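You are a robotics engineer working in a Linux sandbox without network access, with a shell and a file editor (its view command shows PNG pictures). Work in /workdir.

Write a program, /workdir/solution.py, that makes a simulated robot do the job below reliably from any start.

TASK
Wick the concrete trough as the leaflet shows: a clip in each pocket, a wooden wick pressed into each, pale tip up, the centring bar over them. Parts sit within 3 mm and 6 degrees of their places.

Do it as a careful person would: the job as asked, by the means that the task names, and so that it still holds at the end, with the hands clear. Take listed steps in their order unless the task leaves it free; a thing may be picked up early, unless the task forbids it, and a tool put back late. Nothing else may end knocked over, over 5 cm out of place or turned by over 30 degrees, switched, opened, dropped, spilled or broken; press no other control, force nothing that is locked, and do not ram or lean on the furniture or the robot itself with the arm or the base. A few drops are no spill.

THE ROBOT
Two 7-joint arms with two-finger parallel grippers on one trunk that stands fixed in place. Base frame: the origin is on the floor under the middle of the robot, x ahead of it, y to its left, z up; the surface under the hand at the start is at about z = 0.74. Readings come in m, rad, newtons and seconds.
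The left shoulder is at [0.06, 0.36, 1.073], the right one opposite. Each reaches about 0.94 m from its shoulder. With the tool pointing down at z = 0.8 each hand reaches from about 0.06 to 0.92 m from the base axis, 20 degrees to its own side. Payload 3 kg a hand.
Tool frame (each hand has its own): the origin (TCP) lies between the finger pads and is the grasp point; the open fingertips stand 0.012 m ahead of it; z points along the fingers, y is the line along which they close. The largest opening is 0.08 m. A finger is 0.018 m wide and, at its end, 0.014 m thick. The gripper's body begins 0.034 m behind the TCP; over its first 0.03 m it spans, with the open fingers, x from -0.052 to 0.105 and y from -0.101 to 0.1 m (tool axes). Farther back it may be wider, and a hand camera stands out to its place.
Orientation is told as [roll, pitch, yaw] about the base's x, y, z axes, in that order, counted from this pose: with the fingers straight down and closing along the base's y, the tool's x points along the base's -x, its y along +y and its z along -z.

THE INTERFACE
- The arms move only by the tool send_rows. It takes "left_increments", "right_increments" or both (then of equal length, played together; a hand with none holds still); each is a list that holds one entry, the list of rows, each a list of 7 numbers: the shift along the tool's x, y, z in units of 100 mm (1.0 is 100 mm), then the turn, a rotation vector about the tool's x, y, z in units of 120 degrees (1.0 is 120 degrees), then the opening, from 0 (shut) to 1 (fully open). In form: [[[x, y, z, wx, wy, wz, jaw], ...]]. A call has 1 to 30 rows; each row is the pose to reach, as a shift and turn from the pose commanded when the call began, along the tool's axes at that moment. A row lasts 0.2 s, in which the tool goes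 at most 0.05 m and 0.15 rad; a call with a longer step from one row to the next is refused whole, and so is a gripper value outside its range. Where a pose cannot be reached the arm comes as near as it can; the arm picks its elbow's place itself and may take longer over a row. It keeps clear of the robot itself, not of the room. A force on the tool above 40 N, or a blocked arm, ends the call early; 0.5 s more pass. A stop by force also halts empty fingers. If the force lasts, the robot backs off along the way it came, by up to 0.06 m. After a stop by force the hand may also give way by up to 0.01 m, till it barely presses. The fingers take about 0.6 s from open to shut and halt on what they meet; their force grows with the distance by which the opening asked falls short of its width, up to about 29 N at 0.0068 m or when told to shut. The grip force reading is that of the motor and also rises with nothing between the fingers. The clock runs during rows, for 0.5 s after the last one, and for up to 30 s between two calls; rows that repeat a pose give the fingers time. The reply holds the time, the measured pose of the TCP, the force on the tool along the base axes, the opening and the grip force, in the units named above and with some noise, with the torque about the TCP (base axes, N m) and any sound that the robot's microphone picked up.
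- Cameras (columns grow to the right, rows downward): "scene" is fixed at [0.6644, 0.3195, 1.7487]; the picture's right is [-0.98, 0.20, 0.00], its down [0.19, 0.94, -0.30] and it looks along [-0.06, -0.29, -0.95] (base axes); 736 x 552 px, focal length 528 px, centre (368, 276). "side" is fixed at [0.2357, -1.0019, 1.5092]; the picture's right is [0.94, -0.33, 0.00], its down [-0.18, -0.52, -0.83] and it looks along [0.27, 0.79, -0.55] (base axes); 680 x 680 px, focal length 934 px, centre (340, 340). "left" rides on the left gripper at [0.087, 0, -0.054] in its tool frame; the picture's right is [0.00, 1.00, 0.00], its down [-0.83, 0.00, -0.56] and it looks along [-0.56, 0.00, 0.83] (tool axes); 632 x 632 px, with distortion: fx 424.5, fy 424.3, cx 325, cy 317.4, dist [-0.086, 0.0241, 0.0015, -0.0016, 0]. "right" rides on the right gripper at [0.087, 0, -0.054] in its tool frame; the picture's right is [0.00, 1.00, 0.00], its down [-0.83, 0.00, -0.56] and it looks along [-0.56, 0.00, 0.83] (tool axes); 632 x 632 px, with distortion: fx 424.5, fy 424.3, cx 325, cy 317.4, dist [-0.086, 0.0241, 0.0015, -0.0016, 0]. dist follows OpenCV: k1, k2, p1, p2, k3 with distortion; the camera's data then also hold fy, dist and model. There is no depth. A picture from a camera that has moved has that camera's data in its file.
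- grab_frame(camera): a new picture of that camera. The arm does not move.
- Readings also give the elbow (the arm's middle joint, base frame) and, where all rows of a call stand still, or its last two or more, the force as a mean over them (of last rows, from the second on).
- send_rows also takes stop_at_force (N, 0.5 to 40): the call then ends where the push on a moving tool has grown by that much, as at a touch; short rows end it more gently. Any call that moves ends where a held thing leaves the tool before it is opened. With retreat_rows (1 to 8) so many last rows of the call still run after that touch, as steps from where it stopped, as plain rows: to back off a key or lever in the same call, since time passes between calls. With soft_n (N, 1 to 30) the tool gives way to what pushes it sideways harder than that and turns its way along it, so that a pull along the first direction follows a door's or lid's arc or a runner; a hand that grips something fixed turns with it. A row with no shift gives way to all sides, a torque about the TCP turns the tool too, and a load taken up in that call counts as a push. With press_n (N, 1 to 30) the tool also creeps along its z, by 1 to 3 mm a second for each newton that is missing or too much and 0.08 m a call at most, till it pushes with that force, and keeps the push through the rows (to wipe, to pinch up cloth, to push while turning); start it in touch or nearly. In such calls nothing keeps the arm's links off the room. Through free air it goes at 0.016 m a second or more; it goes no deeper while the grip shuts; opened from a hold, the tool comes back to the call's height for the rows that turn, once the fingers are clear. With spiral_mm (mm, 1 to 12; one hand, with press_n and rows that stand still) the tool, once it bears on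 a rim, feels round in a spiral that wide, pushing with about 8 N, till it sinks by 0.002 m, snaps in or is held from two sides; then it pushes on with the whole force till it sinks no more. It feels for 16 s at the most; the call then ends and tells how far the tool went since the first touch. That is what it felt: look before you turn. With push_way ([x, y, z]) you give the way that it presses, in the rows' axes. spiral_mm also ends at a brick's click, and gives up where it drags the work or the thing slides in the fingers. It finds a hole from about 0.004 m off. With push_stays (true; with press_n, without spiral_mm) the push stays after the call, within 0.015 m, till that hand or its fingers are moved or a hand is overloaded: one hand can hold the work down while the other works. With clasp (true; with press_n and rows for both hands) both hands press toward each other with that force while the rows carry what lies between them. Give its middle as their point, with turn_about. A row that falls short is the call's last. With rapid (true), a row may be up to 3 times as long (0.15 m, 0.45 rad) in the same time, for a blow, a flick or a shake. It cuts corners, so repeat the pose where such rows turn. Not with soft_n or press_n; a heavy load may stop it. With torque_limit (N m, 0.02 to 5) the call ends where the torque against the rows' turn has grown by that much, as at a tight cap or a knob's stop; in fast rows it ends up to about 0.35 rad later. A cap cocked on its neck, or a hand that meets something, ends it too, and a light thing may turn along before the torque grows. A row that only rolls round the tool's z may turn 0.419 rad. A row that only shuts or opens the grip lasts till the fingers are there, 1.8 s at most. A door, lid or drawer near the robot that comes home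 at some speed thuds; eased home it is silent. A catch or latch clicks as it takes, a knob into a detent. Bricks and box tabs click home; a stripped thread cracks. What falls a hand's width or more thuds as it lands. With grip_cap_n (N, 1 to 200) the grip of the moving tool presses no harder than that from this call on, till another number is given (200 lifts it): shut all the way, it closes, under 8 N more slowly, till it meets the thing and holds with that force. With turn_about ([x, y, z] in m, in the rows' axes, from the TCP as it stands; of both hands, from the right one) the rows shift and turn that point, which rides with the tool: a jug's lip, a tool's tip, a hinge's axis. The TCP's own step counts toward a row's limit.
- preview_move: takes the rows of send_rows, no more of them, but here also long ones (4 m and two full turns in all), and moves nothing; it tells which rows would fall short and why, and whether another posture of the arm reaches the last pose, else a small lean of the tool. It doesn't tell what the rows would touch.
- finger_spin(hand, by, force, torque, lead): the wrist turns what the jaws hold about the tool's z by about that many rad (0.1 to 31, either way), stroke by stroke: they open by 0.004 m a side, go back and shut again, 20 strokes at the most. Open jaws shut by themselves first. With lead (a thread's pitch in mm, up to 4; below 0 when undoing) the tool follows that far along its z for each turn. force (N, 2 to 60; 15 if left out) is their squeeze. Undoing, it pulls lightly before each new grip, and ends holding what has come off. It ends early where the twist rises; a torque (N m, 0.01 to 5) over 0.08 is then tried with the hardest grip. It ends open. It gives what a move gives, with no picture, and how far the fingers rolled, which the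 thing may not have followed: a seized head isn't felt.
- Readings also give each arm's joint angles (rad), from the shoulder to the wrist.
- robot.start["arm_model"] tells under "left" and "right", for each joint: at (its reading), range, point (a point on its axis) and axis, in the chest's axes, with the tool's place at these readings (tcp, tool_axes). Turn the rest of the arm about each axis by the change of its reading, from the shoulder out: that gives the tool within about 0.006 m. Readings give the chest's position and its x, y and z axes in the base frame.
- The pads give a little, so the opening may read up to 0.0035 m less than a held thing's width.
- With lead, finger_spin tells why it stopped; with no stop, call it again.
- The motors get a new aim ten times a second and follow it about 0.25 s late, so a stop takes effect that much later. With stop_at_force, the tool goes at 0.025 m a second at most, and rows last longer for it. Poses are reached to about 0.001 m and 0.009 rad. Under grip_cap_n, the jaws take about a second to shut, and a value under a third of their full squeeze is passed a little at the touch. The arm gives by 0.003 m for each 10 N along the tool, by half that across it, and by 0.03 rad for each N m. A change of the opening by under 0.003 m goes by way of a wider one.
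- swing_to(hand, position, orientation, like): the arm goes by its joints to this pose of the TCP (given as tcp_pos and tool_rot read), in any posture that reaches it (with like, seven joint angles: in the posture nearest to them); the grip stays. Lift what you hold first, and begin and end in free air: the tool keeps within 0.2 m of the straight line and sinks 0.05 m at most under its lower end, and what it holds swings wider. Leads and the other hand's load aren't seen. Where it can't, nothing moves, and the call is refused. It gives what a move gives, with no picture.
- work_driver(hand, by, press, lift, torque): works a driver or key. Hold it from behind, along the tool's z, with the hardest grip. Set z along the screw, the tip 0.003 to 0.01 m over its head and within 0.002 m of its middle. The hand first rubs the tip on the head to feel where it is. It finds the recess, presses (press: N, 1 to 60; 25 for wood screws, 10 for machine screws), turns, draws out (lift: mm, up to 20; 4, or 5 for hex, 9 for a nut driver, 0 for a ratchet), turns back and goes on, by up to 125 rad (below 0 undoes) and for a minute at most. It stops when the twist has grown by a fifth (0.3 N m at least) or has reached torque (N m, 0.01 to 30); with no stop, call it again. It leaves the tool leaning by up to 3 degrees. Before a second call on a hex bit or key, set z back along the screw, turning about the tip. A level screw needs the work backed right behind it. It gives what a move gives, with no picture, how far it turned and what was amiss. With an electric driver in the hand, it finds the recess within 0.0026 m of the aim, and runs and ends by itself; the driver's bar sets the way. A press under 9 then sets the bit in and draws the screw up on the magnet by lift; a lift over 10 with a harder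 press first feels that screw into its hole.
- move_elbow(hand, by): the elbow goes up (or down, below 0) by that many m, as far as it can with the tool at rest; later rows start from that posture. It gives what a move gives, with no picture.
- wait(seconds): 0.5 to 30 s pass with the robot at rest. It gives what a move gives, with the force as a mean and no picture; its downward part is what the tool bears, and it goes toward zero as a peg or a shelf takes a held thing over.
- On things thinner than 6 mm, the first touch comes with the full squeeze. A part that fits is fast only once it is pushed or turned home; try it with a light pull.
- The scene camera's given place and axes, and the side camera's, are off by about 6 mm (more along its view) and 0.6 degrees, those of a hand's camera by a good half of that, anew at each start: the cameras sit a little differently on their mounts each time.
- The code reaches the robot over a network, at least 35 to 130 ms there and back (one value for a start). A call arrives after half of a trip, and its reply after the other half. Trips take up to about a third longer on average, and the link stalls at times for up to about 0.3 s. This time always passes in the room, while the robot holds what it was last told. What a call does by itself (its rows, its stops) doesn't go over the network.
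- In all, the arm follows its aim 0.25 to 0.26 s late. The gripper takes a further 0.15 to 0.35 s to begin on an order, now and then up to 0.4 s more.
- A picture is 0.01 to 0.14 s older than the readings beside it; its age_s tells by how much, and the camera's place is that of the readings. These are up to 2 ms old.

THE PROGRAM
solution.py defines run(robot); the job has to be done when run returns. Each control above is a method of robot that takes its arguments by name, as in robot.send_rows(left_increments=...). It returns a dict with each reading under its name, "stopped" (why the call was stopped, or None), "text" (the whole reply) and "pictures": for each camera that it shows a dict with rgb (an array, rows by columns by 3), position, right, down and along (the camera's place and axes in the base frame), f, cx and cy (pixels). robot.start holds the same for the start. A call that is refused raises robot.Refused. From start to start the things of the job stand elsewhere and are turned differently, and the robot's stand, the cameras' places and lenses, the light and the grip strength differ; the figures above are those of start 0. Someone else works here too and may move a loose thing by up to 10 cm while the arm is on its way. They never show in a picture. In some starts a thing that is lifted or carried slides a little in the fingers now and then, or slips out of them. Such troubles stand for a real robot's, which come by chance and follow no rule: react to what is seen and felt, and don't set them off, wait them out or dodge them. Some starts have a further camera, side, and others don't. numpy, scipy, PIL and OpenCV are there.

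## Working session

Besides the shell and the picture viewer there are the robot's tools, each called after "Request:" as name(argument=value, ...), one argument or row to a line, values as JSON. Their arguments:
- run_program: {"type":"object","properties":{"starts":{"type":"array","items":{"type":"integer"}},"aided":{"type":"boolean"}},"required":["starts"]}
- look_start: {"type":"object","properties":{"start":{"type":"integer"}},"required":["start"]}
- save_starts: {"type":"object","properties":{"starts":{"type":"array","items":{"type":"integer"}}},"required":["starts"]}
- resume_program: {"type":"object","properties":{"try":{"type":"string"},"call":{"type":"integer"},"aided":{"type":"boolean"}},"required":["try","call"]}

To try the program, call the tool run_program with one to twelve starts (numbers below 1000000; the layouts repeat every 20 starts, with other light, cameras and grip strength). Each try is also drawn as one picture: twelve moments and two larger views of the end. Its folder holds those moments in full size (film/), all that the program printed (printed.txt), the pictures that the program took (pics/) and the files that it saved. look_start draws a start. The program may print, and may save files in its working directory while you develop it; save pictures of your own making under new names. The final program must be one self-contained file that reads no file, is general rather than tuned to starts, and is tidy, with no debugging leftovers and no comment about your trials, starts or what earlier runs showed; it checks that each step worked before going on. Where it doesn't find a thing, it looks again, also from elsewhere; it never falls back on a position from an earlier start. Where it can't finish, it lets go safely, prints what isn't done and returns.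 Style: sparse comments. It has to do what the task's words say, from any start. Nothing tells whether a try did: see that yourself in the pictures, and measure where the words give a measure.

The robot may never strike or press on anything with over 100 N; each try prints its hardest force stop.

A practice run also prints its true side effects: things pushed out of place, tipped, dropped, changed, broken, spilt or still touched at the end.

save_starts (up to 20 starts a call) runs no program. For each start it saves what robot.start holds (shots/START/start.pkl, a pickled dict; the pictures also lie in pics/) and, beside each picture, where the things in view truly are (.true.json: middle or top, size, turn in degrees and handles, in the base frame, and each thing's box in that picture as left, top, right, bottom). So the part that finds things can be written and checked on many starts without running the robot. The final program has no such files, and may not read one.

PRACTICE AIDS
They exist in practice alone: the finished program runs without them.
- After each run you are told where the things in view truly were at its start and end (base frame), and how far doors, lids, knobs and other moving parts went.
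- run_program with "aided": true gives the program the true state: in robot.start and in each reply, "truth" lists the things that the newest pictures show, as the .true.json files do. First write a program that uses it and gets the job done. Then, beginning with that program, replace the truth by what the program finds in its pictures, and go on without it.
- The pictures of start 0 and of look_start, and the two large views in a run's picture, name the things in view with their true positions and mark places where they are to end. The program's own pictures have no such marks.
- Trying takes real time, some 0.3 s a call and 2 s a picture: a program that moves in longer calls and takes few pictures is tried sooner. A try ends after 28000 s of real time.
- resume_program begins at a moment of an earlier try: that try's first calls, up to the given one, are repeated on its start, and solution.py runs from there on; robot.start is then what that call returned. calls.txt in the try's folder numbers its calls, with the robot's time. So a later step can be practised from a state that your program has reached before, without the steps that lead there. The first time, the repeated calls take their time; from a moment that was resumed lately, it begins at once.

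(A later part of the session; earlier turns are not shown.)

Request:
run_program(
  starts=[1,3,5,7,10,11,13,16,18,19],
  aided=true,
)

```text
start 1: the program ran to its end; ended at 159 s after 91 calls; force stops 0; side effects: none; picture: runs/006_start1/film.png
truly, at the start (base frame, m): concrete trough middle [0.628, 0.144, 0.763], turned -96.0 degrees; wick clip middle [0.673, 0.331, 0.751], turned 26.0 degrees; wick clip middle [0.641, 0.568, 0.751], turned 124.0 degrees; wick clip middle [0.565, 0.533, 0.751], turned 111.0 degrees; centring bar middle [0.466, -0.121, 0.748], turned 19.0 degrees; wooden wick middle [0.789, -0.085, 0.781], turned -127.0 degrees; wooden wick middle [0.759, -0.125, 0.781], turned -127.0 degrees; wooden wick middle [0.729, -0.165, 0.781], turned -127.0 degrees; wick block middle [0.76, -0.125, 0.753], turned -127.0 degrees; sealed wax carton middle [0.938, -0.35, 0.81], turned -96.0 degrees
truly, at the end (base frame, m): concrete trough middle [0.628, 0.144, 0.763], turned -96.0 degrees; wick clip middle [0.673, 0.331, 0.751], turned 26.0 degrees; wick clip middle [0.636, 0.127, 0.766], turned -14.0 degrees; wick clip middle [0.545, 0.546, 0.751], turned 95.0 degrees; centring bar middle [0.466, -0.121, 0.748], turned 19.0 degrees; wooden wick middle [0.789, -0.085, 0.781], turned -127.0 degrees; wooden wick middle [0.759, -0.125, 0.781], turned -127.0 degrees; wooden wick middle [0.729, -0.165, 0.781], turned -127.0 degrees; leaflet middle [0.852, 0.223, 0.873], turned -105.0 degrees; wick block middle [0.76, -0.125, 0.753], turned -127.0 degrees
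width 0.0061
[{'name': 'wick clip', 'centre': [0.673, 0.331, 0.751], 'size': [0.026, 0.018, 0.022], 'yaw': 26.0, 'tilt': 0, 'foot_top_z': [0.74, 0.762]}, {'name': 'wick clip', 'centre': [0.641, 0.568, 0.751], 'size': [0.026, 0.018, 0.022], 'yaw': 124.0, 'tilt': 0, 'foot_top_z': [0.74, 0.762]}, {'name': 'wick clip', 'centre': [0.545, 0.546, 0.751], 'size': [0.026, 0.018, 0.022], 'yaw': 95.0, 'tilt': 0, 'foot_top_z': [0.74, 0.762]}]
width 0.0062
[{'name': 'wick clip', 'centre': [0.673, 0.331, 0.751], 'size': [0.026, 0.018, 0.022], 'yaw': 26.0, 'tilt': 0, 'foot_top_z': [0.74, 0.762]}, {'name': 'wick clip', 'centre': [0.636, 0.127, 0.766], 'size': [0.026, 0.018, 0.022], 'yaw': -14.0, 'tilt': 94, 'foot_top_z': [0.752, 0.779]}, {'name': 'wick clip', 'centre': [0.545, 0.546, 0.751], 'size': [0.026, 0.018, 0.022], 'yaw': 95.0, 'tilt': 0, 'foot_top_z': [0.74, 0.762]}]

start 3: the program ran to its end; ended at 101 s after 55 calls; force stops 1, the hardest at 40 N; side effects: ww trough is still touched; picture: runs/006_start3/film.png
truly, at the start (base frame, m): concrete trough middle [0.525, 0.029, 0.763], turned -173.0 degrees; wick clip middle [0.692, 0.199, 0.751], turned -60.0 degrees; wick clip middle [0.572, 0.13, 0.751], turned -30.0 degrees; wick clip middle [0.687, 0.09, 0.751], turned 93.0 degrees; centring bar middle [0.49, -0.219, 0.748], turned 105.0 degrees; wooden wick middle [0.677, -0.193, 0.781], turned -92.0 degrees; wooden wick middle [0.676, -0.243, 0.781], turned -92.0 degrees; wooden wick middle [0.674, -0.293, 0.781], turned -92.0 degrees; leaflet middle [0.859, -0.057, 0.873], turned -89.0 degrees; wick block middle [0.677, -0.243, 0.753], turned -92.0 degrees
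truly, at the end (base frame, m): concrete trough middle [0.453, 0.042, 0.763], turned -174.0 degrees; wick clip middle [0.692, 0.199, 0.751], turned -60.0 degrees; wick clip middle [0.572, 0.13, 0.751], turned -30.0 degrees; wick clip middle [0.687, 0.09, 0.751], turned 93.0 degrees; centring bar middle [0.49, -0.219, 0.748], turned 105.0 degrees; wooden wick middle [0.677, -0.193, 0.781], turned -92.0 degrees; wooden wick middle [0.676, -0.243, 0.781], turned -92.0 degrees; wooden wick middle [0.674, -0.293, 0.781], turned -92.0 degrees; leaflet middle [0.859, -0.057, 0.873], turned -89.0 degrees; wick block middle [0.677, -0.243, 0.753], turned -92.0 degrees; candle middle [0.888, 0.42, 0.78], turned -96.0 degrees; wooden lid middle [0.888, 0.42, 0.819], turned -96.0 degrees
SETBACK the left arm was stopped: stopped in row 2 (left hand): the force on the tool passed its limit at 40 N (the readings are from after the stop); the commanded pose is now the measured one

start 5: the program ran to its end; ended at 157 s after 91 calls; force stops 0; side effects: none; picture: runs/006_start5/film.png
truly, at the start (base frame, m): concrete trough middle [0.662, 0.182, 0.763], turned -107.0 degrees; wick clip middle [0.505, -0.028, 0.751], turned 92.0 degrees; wick clip middle [0.456, 0.124, 0.751], turned -36.0 degrees; wick clip middle [0.549, 0.046, 0.751], turned -123.0 degrees; centring bar middle [0.347, -0.073, 0.748], turned 149.0 degrees; wooden wick middle [0.668, -0.076, 0.781], turned -102.0 degrees; wooden wick middle [0.658, -0.125, 0.781], turned -102.0 degrees; wooden wick middle [0.647, -0.174, 0.781], turned -102.0 degrees; wick block middle [0.659, -0.125, 0.753], turned -102.0 degrees; sealed wax carton middle [0.888, -0.4, 0.81], turned -96.0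 degrees; leaflet middle [0.869, 0.097, 0.873], turned -94.0 degrees; wooden lid middle [0.888, 0.52, 0.819], turned -96.0 degrees; candle middle [0.888, 0.52, 0.78], turned -96.0 degrees
truly, at the end (base frame, m): concrete trough middle [0.662, 0.182, 0.763], turned -107.0 degrees; wick clip middle [0.664, 0.164, 0.76], turned 51.0 degrees; wick clip middle [0.441, 0.134, 0.751], turned -36.0 degrees; wick clip middle [0.549, 0.046, 0.751], turned -123.0 degrees; centring bar middle [0.347, -0.073, 0.748], turned 149.0 degrees; wooden wick middle [0.668, -0.076, 0.781], turned -102.0 degrees; wooden wick middle [0.658, -0.125, 0.781], turned -102.0 degrees; wooden wick middle [0.647, -0.174, 0.781], turned -102.0 degrees; leaflet middle [0.869, 0.097, 0.873], turned -94.0 degrees; wick block middle [0.659, -0.125, 0.753], turned -102.0 degrees; wooden lid middle [0.888, 0.52, 0.819], turned -96.0 degrees; candle middle [0.888, 0.52, 0.78], turned -96.0 degrees
width 0.0062
[{'name': 'wick clip', 'centre': [0.505, -0.028, 0.751], 'size': [0.026, 0.018, 0.022], 'yaw': 92.0, 'tilt': 0, 'foot_top_z': [0.74, 0.762]}, {'name': 'wick clip', 'centre': [0.441, 0.134, 0.751], 'size': [0.026, 0.018, 0.022], 'yaw': -36.0, 'tilt': 0, 'foot_top_z': [0.74, 0.762]}, {'name': 'wick clip', 'centre': [0.549, 0.046, 0.751], 'size': [0.026, 0.018, 0.022], 'yaw': -123.0, 'tilt': 0, 'foot_top_z': [0.74, 0.762]}]
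width 0.0062
[{'name': 'wick clip', 'centre': [0.664, 0.164, 0.76], 'size': [0.026, 0.018, 0.022], 'yaw': 51.0, 'tilt': 109, 'foot_top_z': [0.748, 0.772]}, {'name': 'wick clip', 'centre': [0.441, 0.134, 0.751], 'size': [0.026, 0.018, 0.022], 'yaw': -36.0, 'tilt': 0, 'foot_top_z': [0.74, 0.762]}, {'name': 'wick clip', 'centre': [0.549, 0.046, 0.751], 'size': [0.026, 0.018, 0.022], 'yaw': -123.0, 'tilt': 0, 'foot_top_z': [0.74, 0.762]}]

start 7: the program ran to its end; ended at 153 s after 88 calls; force stops 0; side effects: none; picture: runs/006_start7/film.png
truly, at the start (base frame, m): concrete trough middle [0.425, 0.017, 0.763], turned -99.0 degrees; wick clip middle [0.657, 0.059, 0.751], turned 135.0 degrees; wick clip middle [0.487, 0.198, 0.751], turned 114.0 degrees; wick clip middle [0.659, 0.13, 0.751], turned -141.0 degrees; centring bar middle [0.525, -0.31, 0.748], turned -64.0 degrees; wooden wick middle [0.652, -0.231, 0.781], turned -97.0 degrees; wooden wick middle [0.646, -0.281, 0.781], turned -97.0 degrees; wooden wick middle [0.64, -0.331, 0.781], turned -97.0 degrees; wick block middle [0.647, -0.281, 0.753], turned -97.0 degrees; leaflet middle [0.831, -0.015, 0.873], turned -84.0 degrees; wooden lid middle [0.888, 0.37, 0.819], turned -96.0 degrees
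truly, at the end (base frame, m): concrete trough middle [0.425, 0.017, 0.763], turned -99.0 degrees; wick clip middle [0.441, 0.016, 0.76], turned -19.0 degrees; wick clip middle [0.481, 0.215, 0.751], turned 114.0 degrees; wick clip middle [0.659, 0.13, 0.751], turned -141.0 degrees; centring bar middle [0.525, -0.31, 0.748], turned -64.0 degrees; wooden wick middle [0.652, -0.231, 0.781], turned -97.0 degrees; wooden wick middle [0.646, -0.281, 0.781], turned -97.0 degrees; wooden wick middle [0.64, -0.331, 0.781], turned -97.0 degrees; wick block middle [0.647, -0.281, 0.753], turned -97.0 degrees; leaflet middle [0.831, -0.015, 0.873], turned -84.0 degrees
width 0.0062
[{'name': 'wick clip', 'centre': [0.657, 0.059, 0.751], 'size': [0.026, 0.018, 0.022], 'yaw': 135.0, 'tilt': 0, 'foot_top_z': [0.74, 0.762]}, {'name': 'wick clip', 'centre': [0.481, 0.215, 0.751], 'size': [0.026, 0.018, 0.022], 'yaw': 114.0, 'tilt': 0, 'foot_top_z': [0.74, 0.762]}, {'name': 'wick clip', 'centre': [0.659, 0.13, 0.751], 'size': [0.026, 0.018, 0.022], 'yaw': -141.0, 'tilt': 0, 'foot_top_z': [0.74, 0.762]}]
width 0.0061
[{'name': 'wick clip', 'centre': [0.441, 0.016, 0.76], 'size': [0.026, 0.018, 0.022], 'yaw': -19.0, 'tilt': 109, 'foot_top_z': [0.748, 0.772]}, {'name': 'wick clip', 'centre': [0.481, 0.215, 0.751], 'size': [0.026, 0.018, 0.022], 'yaw': 114.0, 'tilt': 0, 'foot_top_z': [0.74, 0.762]}, {'name': 'wick clip', 'centre': [0.659, 0.13, 0.751], 'size': [0.026, 0.018, 0.022], 'yaw': -141.0, 'tilt': 0, 'foot_top_z': [0.74, 0.762]}]

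start 10: the program ran to its end; ended at 169 s after 93 calls; force stops 0; side effects: none; picture: runs/006_start10/film.png
truly, at the start (base frame, m): concrete trough middle [0.518, 0.286, 0.763], turned -94.0 degrees; wick clip middle [0.676, 0.107, 0.751], turned 37.0 degrees; wick clip middle [0.621, 0.195, 0.751], turned -89.0 degrees; wick clip middle [0.682, 0.236, 0.751], turned -128.0 degrees; centring bar middle [0.506, 0.024, 0.748], turned 177.0 degrees; wooden wick middle [0.617, -0.201, 0.781], turned -87.0 degrees; wooden wick middle [0.619, -0.251, 0.781], turned -87.0 degrees; wooden wick middle [0.622, -0.301, 0.781], turned -87.0 degrees; wick block middle [0.621, -0.251, 0.753], turned -87.0 degrees
truly, at the end (base frame, m): concrete trough middle [0.518, 0.286, 0.763], turned -94.0 degrees; wick clip middle [0.519, 0.348, 0.762], turned -171.0 degrees; wick clip middle [0.654, 0.241, 0.753], turned 26.0 degrees; wick clip middle [0.682, 0.236, 0.751], turned -128.0 degrees; centring bar middle [0.506, 0.024, 0.748], turned 177.0 degrees; wooden wick middle [0.617, -0.201, 0.781], turned -87.0 degrees; wooden wick middle [0.619, -0.251, 0.781], turned -87.0 degrees; wooden wick middle [0.622, -0.301, 0.781], turned -87.0 degrees; leaflet middle [0.929, 0.066, 0.873], turned -88.0 degrees; wooden lid middle [0.938, 0.47, 0.819], turned -96.0 degrees; candle middle [0.938, 0.47, 0.78], turned -96.0 degrees
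width 0.0058
[{'name': 'wick clip', 'centre': [0.676, 0.107, 0.751], 'size': [0.026, 0.018, 0.022], 'yaw': 37.0, 'tilt': 0, 'foot_top_z': [0.74, 0.762]}, {'name': 'wick clip', 'centre': [0.654, 0.241, 0.753], 'size': [0.026, 0.018, 0.022], 'yaw': 26.0, 'tilt': 94, 'foot_top_z': [0.739, 0.766]}, {'name': 'wick clip', 'centre': [0.682, 0.236, 0.751], 'size': [0.026, 0.018, 0.022], 'yaw': -128.0, 'tilt': 0, 'foot_top_z': [0.74, 0.762]}]
width 0.0168
[{'name': 'wick clip', 'centre': [0.519, 0.348, 0.762], 'size': [0.026, 0.018, 0.022], 'yaw': -171.0, 'tilt': 22, 'foot_top_z': [0.747, 0.778]}, {'name': 'wick clip', 'centre': [0.654, 0.241, 0.753], 'size': [0.026, 0.018, 0.022], 'yaw': 26.0, 'tilt': 94, 'foot_top_z': [0.739, 0.766]}, {'name': 'wick clip', 'centre': [0.682, 0.236, 0.751], 'size': [0.026, 0.018, 0.022], 'yaw': -128.0, 'tilt': 0, 'foot_top_z': [0.74, 0.762]}]

start 11: the program ran to its end; ended at 156 s after 92 calls; force stops 0; side effects: none; picture: runs/006_start11/film.png
truly, at the start (base frame, m): concrete trough middle [0.487, 0.211, 0.763], turned 10.0 degrees; wick clip middle [0.772, 0.185, 0.751], turned -86.0 degrees; wick clip middle [0.653, 0.074, 0.751], turned 10.0 degrees; wick clip middle [0.684, 0.39, 0.751], turned 49.0 degrees; centring bar middle [0.404, -0.139, 0.748], turned -40.0 degrees; wooden wick middle [0.671, -0.096, 0.781], turned -89.0 degrees; wooden wick middle [0.672, -0.146, 0.781], turned -89.0 degrees; wooden wick middle [0.674, -0.196, 0.781], turned -89.0 degrees; wick block middle [0.673, -0.146, 0.753], turned -89.0 degrees; leaflet middle [0.822, -0.064, 0.873], turned -90.0 degrees; wooden lid middle [0.888, 0.47, 0.819], turned -96.0 degrees
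truly, at the end (base frame, m): concrete trough middle [0.487, 0.211, 0.763], turned 10.0 degrees; wick clip middle [0.772, 0.185, 0.751], turned -86.0 degrees; wick clip middle [0.64, 0.058, 0.751], turned 7.0 degrees; wick clip middle [0.428, 0.214, 0.764], turned 30.0 degrees; centring bar middle [0.404, -0.139, 0.748], turned -40.0 degrees; wooden wick middle [0.671, -0.096, 0.781], turned -89.0 degrees; wooden wick middle [0.672, -0.146, 0.781], turned -89.0 degrees; wooden wick middle [0.674, -0.196, 0.781], turned -89.0 degrees; wick block middle [0.673, -0.146, 0.753], turned -89.0 degrees; leaflet middle [0.822, -0.064, 0.873], turned -90.0 degrees
width 0.006
[{'name': 'wick clip', 'centre': [0.772, 0.185, 0.751], 'size': [0.026, 0.018, 0.022], 'yaw': -86.0, 'tilt': 0, 'foot_top_z': [0.74, 0.762]}, {'name': 'wick clip', 'centre': [0.64, 0.058, 0.751], 'size': [0.026, 0.018, 0.022], 'yaw': 7.0, 'tilt': 0, 'foot_top_z': [0.74, 0.762]}, {'name': 'wick clip', 'centre': [0.684, 0.39, 0.751], 'size': [0.026, 0.018, 0.022], 'yaw': 49.0, 'tilt': 0, 'foot_top_z': [0.74, 0.762]}]
width 0.006
[{'name': 'wick clip', 'centre': [0.772, 0.185, 0.751], 'size': [0.026, 0.018, 0.022], 'yaw': -86.0, 'tilt': 0, 'foot_top_z': [0.74, 0.762]}, {'name': 'wick clip', 'centre': [0.64, 0.058, 0.751], 'size': [0.026, 0.018, 0.022], 'yaw': 7.0, 'tilt': 0, 'foot_top_z': [0.74, 0.762]}, {'name': 'wick clip', 'centre': [0.428, 0.214, 0.764], 'size': [0.026, 0.018, 0.022], 'yaw': 30.0, 'tilt': 0, 'foot_top_z': [0.753, 0.775]}]

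start 13: the program ran to its end; ended at 157 s after 90 calls; force stops 0; side effects: none; picture: runs/006_start13/film.png
truly, at the start (base frame, m): concrete trough middle [0.644, 0.064, 0.763], turned 159.0 degrees; wick clip middle [0.513, 0.324, 0.751], turned 79.0 degrees; wick clip middle [0.697, 0.273, 0.751], turned 137.0 degrees; wick clip middle [0.904, 0.215, 0.751], turned 142.0 degrees; centring bar middle [0.59, -0.234, 0.748], turned 86.0 degrees; wooden wick middle [0.71, -0.081, 0.781], turned -76.0 degrees; wooden wick middle [0.722, -0.13, 0.781], turned -76.0 degrees; wooden wick middle [0.734, -0.178, 0.781], turned -76.0 degrees; wick block middle [0.723, -0.13, 0.753], turned -76.0 degrees; wooden lid middle [0.988, 0.47, 0.819], turned -96.0 degrees
truly, at the end (base frame, m): concrete trough middle [0.644, 0.064, 0.763], turned 159.0 degrees; wick clip middle [0.502, 0.346, 0.751], turned 68.0 degrees; wick clip middle [0.66, 0.036, 0.764], turned 82.0 degrees; wick clip middle [0.904, 0.215, 0.751], turned 142.0 degrees; centring bar middle [0.59, -0.234, 0.748], turned 86.0 degrees; wooden wick middle [0.71, -0.081, 0.781], turned -76.0 degrees; wooden wick middle [0.722, -0.13, 0.781], turned -76.0 degrees; wooden wick middle [0.734, -0.178, 0.781], turned -76.0 degrees; wick block middle [0.723, -0.13, 0.753], turned -76.0 degrees; leaflet middle [0.936, -0.064, 0.873], turned -99.0 degrees
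width 0.0063
[{'name': 'wick clip', 'centre': [0.502, 0.346, 0.751], 'size': [0.026, 0.018, 0.022], 'yaw': 68.0, 'tilt': 0, 'foot_top_z': [0.74, 0.762]}, {'name': 'wick clip', 'centre': [0.697, 0.273, 0.751], 'size': [0.026, 0.018, 0.022], 'yaw': 137.0, 'tilt': 0, 'foot_top_z': [0.74, 0.762]}, {'name': 'wick clip', 'centre': [0.904, 0.215, 0.751], 'size': [0.026, 0.018, 0.022], 'yaw': 142.0, 'tilt': 0, 'foot_top_z': [0.74, 0.762]}]
width 0.0059
[{'name': 'wick clip', 'centre': [0.502, 0.346, 0.751], 'size': [0.026, 0.018, 0.022], 'yaw': 68.0, 'tilt': 0, 'foot_top_z': [0.74, 0.762]}, {'name': 'wick clip', 'centre': [0.66, 0.036, 0.764], 'size': [0.026, 0.018, 0.022], 'yaw': 82.0, 'tilt': 0, 'foot_top_z': [0.753, 0.775]}, {'name': 'wick clip', 'centre': [0.904, 0.215, 0.751], 'size': [0.026, 0.018, 0.022], 'yaw': 142.0, 'tilt': 0, 'foot_top_z': [0.74, 0.762]}]

start 16: the program ran to its end; ended at 154 s after 90 calls; force stops 0; side effects: none; picture: runs/006_start16/film.png
truly, at the start (base frame, m): concrete trough middle [0.494, 0.131, 0.763], turned -11.0 degrees; wick clip middle [0.608, -0.067, 0.751], turned 112.0 degrees; wick clip middle [0.706, 0.056, 0.751], turned 150.0 degrees; wick clip middle [0.583, 0.244, 0.751], turned 6.0 degrees; centring bar middle [0.493, -0.186, 0.748], turned 116.0 degrees; wooden wick middle [0.709, -0.133, 0.781], turned -71.0 degrees; wooden wick middle [0.725, -0.18, 0.781], turned -71.0 degrees; wooden wick middle [0.741, -0.227, 0.781], turned -71.0 degrees; leaflet middle [0.849, 0.208, 0.873], turned -88.0 degrees; wick block middle [0.726, -0.18, 0.753], turned -71.0 degrees
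truly, at the end (base frame, m): concrete trough middle [0.494, 0.131, 0.763], turned -11.0 degrees; wick clip middle [0.434, 0.137, 0.76], turned -48.0 degrees; wick clip middle [0.706, 0.056, 0.751], turned 150.0 degrees; wick clip middle [0.588, 0.209, 0.747], turned 6.0 degrees; centring bar middle [0.493, -0.186, 0.748], turned 116.0 degrees; wooden wick middle [0.709, -0.133, 0.781], turned -71.0 degrees; wooden wick middle [0.725, -0.18, 0.781], turned -71.0 degrees; wooden wick middle [0.741, -0.227, 0.781], turned -71.0 degrees; leaflet middle [0.849, 0.208, 0.873], turned -88.0 degrees; wick block middle [0.726, -0.18, 0.753], turned -71.0 degrees
width 0.006
[{'name': 'wick clip', 'centre': [0.608, -0.067, 0.751], 'size': [0.026, 0.018, 0.022], 'yaw': 112.0, 'tilt': 0, 'foot_top_z': [0.74, 0.762]}, {'name': 'wick clip', 'centre': [0.706, 0.056, 0.751], 'size': [0.026, 0.018, 0.022], 'yaw': 150.0, 'tilt': 0, 'foot_top_z': [0.74, 0.762]}, {'name': 'wick clip', 'centre': [0.588, 0.209, 0.747], 'size': [0.026, 0.018, 0.022], 'yaw': 6.0, 'tilt': 109, 'foot_top_z': [0.735, 0.759]}]
width 0.006
[{'name': 'wick clip', 'centre': [0.434, 0.137, 0.76], 'size': [0.026, 0.018, 0.022], 'yaw': -48.0, 'tilt': 108, 'foot_top_z': [0.748, 0.772]}, {'name': 'wick clip', 'centre': [0.706, 0.056, 0.751], 'size': [0.026, 0.018, 0.022], 'yaw': 150.0, 'tilt': 0, 'foot_top_z': [0.74, 0.762]}, {'name': 'wick clip', 'centre': [0.588, 0.209, 0.747], 'size': [0.026, 0.018, 0.022], 'yaw': 6.0, 'tilt': 109, 'foot_top_z': [0.735, 0.759]}]

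start 18: the program ran to its end; ended at 156 s after 91 calls; force stops 0; side effects: none; picture: runs/006_start18/film.png
truly, at the start (base frame, m): concrete trough middle [0.726, 0.08, 0.763], turned 71.0 degrees; wick clip middle [0.725, 0.282, 0.751], turned 3.0 degrees; wick clip middle [0.651, 0.278, 0.751], turned 161.0 degrees; wick clip middle [0.597, 0.148, 0.751], turned 178.0 degrees; centring bar middle [0.48, 0.032, 0.748], turned 90.0 degrees; wooden wick middle [0.658, -0.201, 0.781], turned -81.0 degrees; wooden wick middle [0.666, -0.251, 0.781], turned -81.0 degrees; wooden wick middle [0.674, -0.3, 0.781], turned -81.0 degrees; wick block middle [0.667, -0.251, 0.753], turned -81.0 degrees
truly, at the end (base frame, m): concrete trough middle [0.726, 0.08, 0.763], turned 71.0 degrees; wick clip middle [0.725, 0.282, 0.751], turned 3.0 degrees; wick clip middle [0.719, 0.081, 0.759], turned -98.0 degrees; wick clip middle [0.594, 0.117, 0.747], turned 178.0 degrees; centring bar middle [0.48, 0.032, 0.748], turned 90.0 degrees; wooden wick middle [0.658, -0.201, 0.781], turned -81.0 degrees; wooden wick middle [0.666, -0.251, 0.781], turned -81.0 degrees; wooden wick middle [0.674, -0.3, 0.781], turned -81.0 degrees; leaflet middle [0.945, 0.047, 0.873], turned -85.0 degrees; wick block middle [0.667, -0.251, 0.753], turned -81.0 degrees
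width 0.0059
[{'name': 'wick clip', 'centre': [0.725, 0.282, 0.751], 'size': [0.026, 0.018, 0.022], 'yaw': 3.0, 'tilt': 0, 'foot_top_z': [0.74, 0.762]}, {'name': 'wick clip', 'centre': [0.651, 0.278, 0.751], 'size': [0.026, 0.018, 0.022], 'yaw': 161.0, 'tilt': 0, 'foot_top_z': [0.74, 0.762]}, {'name': 'wick clip', 'centre': [0.594, 0.117, 0.747], 'size': [0.026, 0.018, 0.022], 'yaw': 178.0, 'tilt': 109, 'foot_top_z': [0.735, 0.759]}]
width 0.0172
[{'name': 'wick clip', 'centre': [0.725, 0.282, 0.751], 'size': [0.026, 0.018, 0.022], 'yaw': 3.0, 'tilt': 0, 'foot_top_z': [0.74, 0.762]}, {'name': 'wick clip', 'centre': [0.719, 0.081, 0.759], 'size': [0.026, 0.018, 0.022], 'yaw': -98.0, 'tilt': 89, 'foot_top_z': [0.747, 0.771]}, {'name': 'wick clip', 'centre': [0.594, 0.117, 0.747], 'size': [0.026, 0.018, 0.022], 'yaw': 178.0, 'tilt': 109, 'foot_top_z': [0.735, 0.759]}]

start 19: the program ran to its end; ended at 159 s after 91 calls; force stops 0; side effects: none; picture: runs/006_start19/film.png
truly, at the start (base frame, m): concrete trough middle [0.609, 0.072, 0.763], turned 152.0 degrees; wick clip middle [0.779, 0.061, 0.751], turned 21.0 degrees; wick clip middle [0.71, 0.261, 0.751], turned 47.0 degrees; wick clip middle [0.587, 0.272, 0.751], turned -155.0 degrees; centring bar middle [0.431, -0.22, 0.748], turned -44.0 degrees; wooden wick middle [0.665, -0.215, 0.781], turned -101.0 degrees; wooden wick middle [0.655, -0.264, 0.781], turned -101.0 degrees; wooden wick middle [0.646, -0.313, 0.781], turned -101.0 degrees; wick block middle [0.656, -0.264, 0.753], turned -101.0 degrees
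truly, at the end (base frame, m): concrete trough middle [0.609, 0.072, 0.763], turned 152.0 degrees; wick clip middle [0.779, 0.061, 0.751], turned 21.0 degrees; wick clip middle [0.713, 0.33, 0.751], turned 50.0 degrees; wick clip middle [0.578, 0.244, 0.751], turned -179.0 degrees; centring bar middle [0.431, -0.22, 0.748], turned -44.0 degrees; wooden wick middle [0.665, -0.215, 0.781], turned -101.0 degrees; wooden wick middle [0.655, -0.264, 0.781], turned -101.0 degrees; wooden wick middle [0.646, -0.313, 0.781], turned -101.0 degrees; leaflet middle [0.921, 0.016, 0.873], turned -90.0 degrees; wick block middle [0.656, -0.264, 0.753], turned -101.0 degrees
width 0.017
[{'name': 'wick clip', 'centre': [0.779, 0.061, 0.751], 'size': [0.026, 0.018, 0.022], 'yaw': 21.0, 'tilt': 0, 'foot_top_z': [0.74, 0.762]}, {'name': 'wick clip', 'centre': [0.71, 0.261, 0.751], 'size': [0.026, 0.018, 0.022], 'yaw': 47.0, 'tilt': 0, 'foot_top_z': [0.74, 0.762]}, {'name': 'wick clip', 'centre': [0.578, 0.244, 0.751], 'size': [0.026, 0.018, 0.022], 'yaw': -179.0, 'tilt': 0, 'foot_top_z': [0.74, 0.762]}]
width 0.0
[{'name': 'wick clip', 'centre': [0.779, 0.061, 0.751], 'size': [0.026, 0.018, 0.022], 'yaw': 21.0, 'tilt': 0, 'foot_top_z': [0.74, 0.762]}, {'name': 'wick clip', 'centre': [0.713, 0.33, 0.751], 'size': [0.026, 0.018, 0.022], 'yaw': 50.0, 'tilt': 0, 'foot_top_z': [0.74, 0.762]}, {'name': 'wick clip', 'centre': [0.578, 0.244, 0.751], 'size': [0.026, 0.018, 0.022], 'yaw': -179.0, 'tilt': 0, 'foot_top_z': [0.74, 0.762]}]
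```

```bash
cd /workdir && ls && cat src/a_geometry.py src/b_shapes.py
```

```text
ba.py
base0.py
base1.py
exp1.py
heL.pkl
heR.pkl
lay.py
mont.py
pics
runs
shots
solution.py
src
start0
t1.py
t2.py
t3.py
t4.py
t5.py
"""Wick the concrete trough: a clip in each pocket, a wick pressed into each clip, the centring bar on top.

Parts are found by colour and measured by fitting their edges in the hand cameras, whose mounts are first
calibrated on the trough. Poses are 4 x 4 matrices in metres; shapes are written in millimetres.
"""
from itertools import product

import cv2
import numpy as np
from scipy import ndimage
from scipy.spatial.transform import Rotation

MM = 1e-3
DEG = np.pi / 180
TABLE = 0.74
UP = np.array([0.0, 0.0, 1.0])
WORK_AREA = (0.2, 1.1, -0.75, 0.75)


class Setback(Exception):
    """A step did not work and may be tried again."""


# ---------------------------------------------------------------- geometry

def pose(position=(0, 0, 0), turn=(0, 0, 0)):
    out = np.eye(4)
    out[:3, :3] = turn if np.ndim(turn) == 2 else cv2.Rodrigues(np.array(turn, float))[0]
    out[:3, 3] = position
    return out


def inv(a):
    return pose(-a[:3, :3].T @ a[:3, 3], a[:3, :3].T)


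def apply(a, points):
    return np.asarray(points) @ a[:3, :3].T + a[:3, 3]


def shifted(a, by):
    return pose(a[:3, 3] + by, a[:3, :3])


def rotvec(a):
    return Rotation.from_matrix(a[:3, :3]).as_rotvec()


def norm(v):
    return np.linalg.norm(v, axis=-1)


def unit(v):
    return v / (norm(v)[..., None] + 1e-12)


def distance(a, b):
    return norm(a[:3, 3] - b[:3, 3])


def heading(v):
    return np.arctan2(v[1], v[0])


def lean(a):
    return np.arccos(np.clip(a[2, 2], -1, 1))


def wrap(angle, middle=0.0):
    return (angle - middle + np.pi) % (2 * np.pi) - np.pi + middle


def on_table(x, y, yaw=0.0):
    return pose((x, y, TABLE), (0, 0, yaw))


HALF_TURN = pose(turn=(0, 0, np.pi))
TOOL_DOWN = pose(turn=(0, np.pi, 0))
CAMERA = pose((0.0868, 0, -0.0536), (0, -0.5963, 0)) @ pose(turn=(0, 0, np.pi / 2))


def tool_pose(position, yaw=0.0, tilt=(0, 0, 0)):
    return pose(position, tilt) @ pose(turn=(0, 0, yaw)) @ TOOL_DOWN


def yaw_and_tilt(tool):
    back = -tool[:3, 2]
    tilt = unit(np.cross(UP, back)) * np.arccos(np.clip(back[2], -1, 1))
    return heading(-(pose(turn=-tilt) @ tool)[:3, 0]), tilt


class Boxes:
    """A solid made of oriented boxes."""

    def __init__(self, frames=(), halves=()):
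        self.frames = np.reshape(frames, (-1, 4, 4))
        self.halves = np.reshape(halves, (-1, 3))

    def __add__(self, other):
        return Boxes(np.concatenate([self.frames, other.frames]), np.concatenate([self.halves, other.halves]))

    def at(self, place):
        return Boxes(place @ self.frames, self.halves)

    def grown(self, by):
        return Boxes(self.frames, self.halves + by)

    def corners(self):
        signs = np.array(list(product((-1, 1), repeat=3)))
        return [apply(frame, signs * half) for frame, half in zip(self.frames, self.halves)]

    def local(self, points):
        return (np.reshape(points, (1, -1, 3)) - self.frames[:, None, :3, 3]) @ self.frames[:, :3, :3]

    def contain(self, points):
        return (np.abs(self.local(points)) < self.halves[:, None]).all(2).any(0)

    def hide(self, points, eye):
        start = self.local(eye)
        way = self.local(points) - start + 1e-12
        a, b = (-self.halves[:, None] - start) / way, (self.halves[:, None] - start) / way
        enter, leave = np.minimum(a, b).max(2), np.maximum(a, b).min(2)
        return ((enter < leave) & (enter < 1) & (enter > 0)).any(0)

    def gap(self, other):
        """Least separation from another solid by the separating axis test; below 0 they overlap."""
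        n, m = len(self.halves), len(other.halves)
        if not n or not m:
            return np.inf
        a = np.broadcast_to(self.frames[:, None, :3, :3].swapaxes(2, 3), (n, m, 3, 3))
        b = np.broadcast_to(other.frames[None, :, :3, :3].swapaxes(2, 3), (n, m, 3, 3))
        crossed = np.cross(a[:, :, :, None], b[:, :, None]).reshape(n, m, 9, 3)
        axes = np.concatenate([a, b, unit(crossed + 1e-7 * UP)], 2)
        between = other.frames[None, :, :3, 3] - self.frames[:, None, :3, 3]
        apart = np.abs((axes * between[:, :, None]).sum(3))
        apart -= (np.abs(axes @ a.swapaxes(2, 3)) * self.halves[:, None, None]).sum(3)
        apart -= (np.abs(axes @ b.swapaxes(2, 3)) * other.halves[None, :, None]).sum(3)
        return apart.max(2).min()


def span(extent):
    return sorted(extent) if np.ndim(extent) else (-extent, extent)


def box(x, y, z):
    """Each extent is a (from, to) pair or a half width."""
    ends = np.array([span(x), span(y), span(z)]) * MM
    return Boxes(pose(ends.mean(1)), (ends[:, 1] - ends[:, 0]) / 2)


def union(solids):
    return sum(solids, Boxes())


def line(a, b, count, inset=0.0):
    """Edge samples, each a point and a direction."""
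    a, b = np.array(a) * MM, np.array(b) * MM
    way = unit(b - a)
    points = np.linspace(a + way * inset * MM, b - way * inset * MM, 2 * count + 1)[1::2]
    return np.hstack([points, np.tile(way, (count, 1))])


def ring(x, y, z, along, across, inset=0.0):
    x, y = span(x), span(y)
    return np.vstack([line((x[0], v, z), (x[1], v, z), along, inset) for v in y]
                     + [line((u, y[0], z), (u, y[1], z), across, inset) for u in x])


def posts(x, y, z, count):
    return np.vstack([line((u, v, z[0]), (u, v, z[1]), count) for u in span(x) for v in span(y)])


def fingers(opening):
    half = opening / 2 / MM
    return union(box(8.8, (s * half, s * (half + 13.4)), (-6, 11.5))
                 + box(10, (s * (half + 6), s * (half + 20)), (-15, -6))
                 + box(10.5, (s * (half + 10), s * (half + 26)), (-36, -15)) for s in (-1, 1))


HAND_BODY = (box(21, 103, (-125, -34)) + box((-53, -20), 18, (-83, -45)) + box(45, 45, (-290, -92))
             + box(30, (0, 95), (-155, -110)) + box((20, 85), 7, (-100, -68))
             + box(15, 14, (-28, 0)).at(CAMERA))


def hand_solid(tool, opening):
    return (HAND_BODY + fingers(opening)).at(tool)


# ---------------------------------------------------------------- the parts

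UNSEEN, MAT, GREY, WOOD, BROWN = range(5)


class Shape:
    """A part's solid and edges. The origin is the middle of its foot, with x along it and z up."""

    def __init__(self, name, colour, solid, edges, patch=None):
        self.name, self.colour, self.solid, self.edges = name, colour, solid, np.vstack(edges)
        self.patch = patch
        corners = np.vstack(solid.corners())
        self.middle = (corners.max(0) + corners.min(0)) / 2


PITCH, BLOCK_PITCH = 62, 50
RIM, FLOOR, POCKET_FLOOR = 46, 12.85, 7.3
CLIP_BASE, CLIP_TOP = 5, 22
WICK_PALE, WICK_TOP = 59, 66
BAR_UNDER, BAR_TOP = 9, 17
SLOT_FLOOR, BLOCK_TOP = 8, 26
PLACES = (-1, 0, 1)

TROUGH = Shape(
    'trough', GREY,
    box(107, 43, (0, FLOOR)) + union(box(103, (s * 37.1, s * 45.9), (0, RIM))
                                     + box((s * 101.1, s * 109.9), 40, (0, RIM)) for s in (-1, 1)),
    [ring(109.87, 45.87, RIM, 30, 12, 10), ring(101.15, 37.1, RIM, 30, 12, 6)]
    + [ring((k * PITCH - 13.64, k * PITCH + 13.64), 9.62, FLOOR, 5, 4, 1) for k in PLACES],
    patch=box(110, 46, (RIM, RIM)))
BLOCK = Shape(
    'wick block', WOOD, box(80, 30, (0, BLOCK_TOP)),
    [ring(80, 30, BLOCK_TOP, 30, 14), ring(80, 30, 0, 10, 4)],
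    patch=box(80, 30, (BLOCK_TOP, BLOCK_TOP)))
BAR = Shape(
    'centring bar', WOOD,
    box(120.8, 14, (BAR_UNDER, BAR_TOP)) + union(box((s * 111, s * 120.8), 14, (0, 10)) for s in (-1, 1)),
    [ring(120.8, 14, BAR_TOP, 60, 8), ring(120.8, 14, BAR_UNDER, 20, 0, 11), ring(120.8, 14, 0, 0, 4)]
    + [ring((k * PITCH - 12, k * PITCH + 12), 1.8, BAR_TOP, 10, 4, 0.8) for k in PLACES],
    patch=box(121, 14, (BAR_TOP, BAR_TOP)))
WICK = Shape(
    'wick', BROWN, box(9.5, 0.8, (0, WICK_TOP)),
    [posts(9.5, 0.8, (0, WICK_TOP), 22)] + [ring(9.5, 0.8, z, 8, 2, 0.7) for z in (0, WICK_PALE, WICK_TOP)])
CLIP = Shape(
    'clip', GREY, box(13, 9, (0, CLIP_BASE)) + box(12, 3.3, (CLIP_BASE - 1, CLIP_TOP)),
    [ring(12.9, 8.9, 0.2, 8, 6, 1), ring(12.9, 8.9, CLIP_BASE - 0.1, 12, 9, 1), posts(12.8, 8.8, (1, 4), 2),
     ring(12, 3.1, CLIP_BASE, 6, 0), posts(12, 3.3, (CLIP_BASE, CLIP_TOP), 7), ring(12, 3.5, CLIP_TOP, 12, 0)])
LEAFLET = Shape(
    'leaflet', GREY,
    box(210, (0, 10), (-4, 323)).at(pose((0, -0.095, 0.004), (-36 * DEG, 0, 0))) + box(210, (0, 97), (0, 130))
    + box(210, (60, 97), (0, 215)),
    [line((-210, -95, 4), (210, -95, 4), 50), line((-210, 94, 264), (210, 94, 264), 20)]
    + [line((x, -95, 4), (x, 94, 264), 30) for x in (-210, 210)],
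    patch=box(210, (-96, -46), (0, 0)))


def pocket_seat(trough, k):
    return trough @ pose((k * PITCH * MM, 0, POCKET_FLOOR * MM))


def clip_seat(clip):
    return clip @ pose((0, 0, CLIP_BASE * MM))


def rim_seat(trough):
    return trough @ pose((0, 0, (RIM - BAR_UNDER) * MM))


def block_seat(block, k):
    return block @ pose((k * BLOCK_PITCH * MM, 0, SLOT_FLOOR * MM))
```

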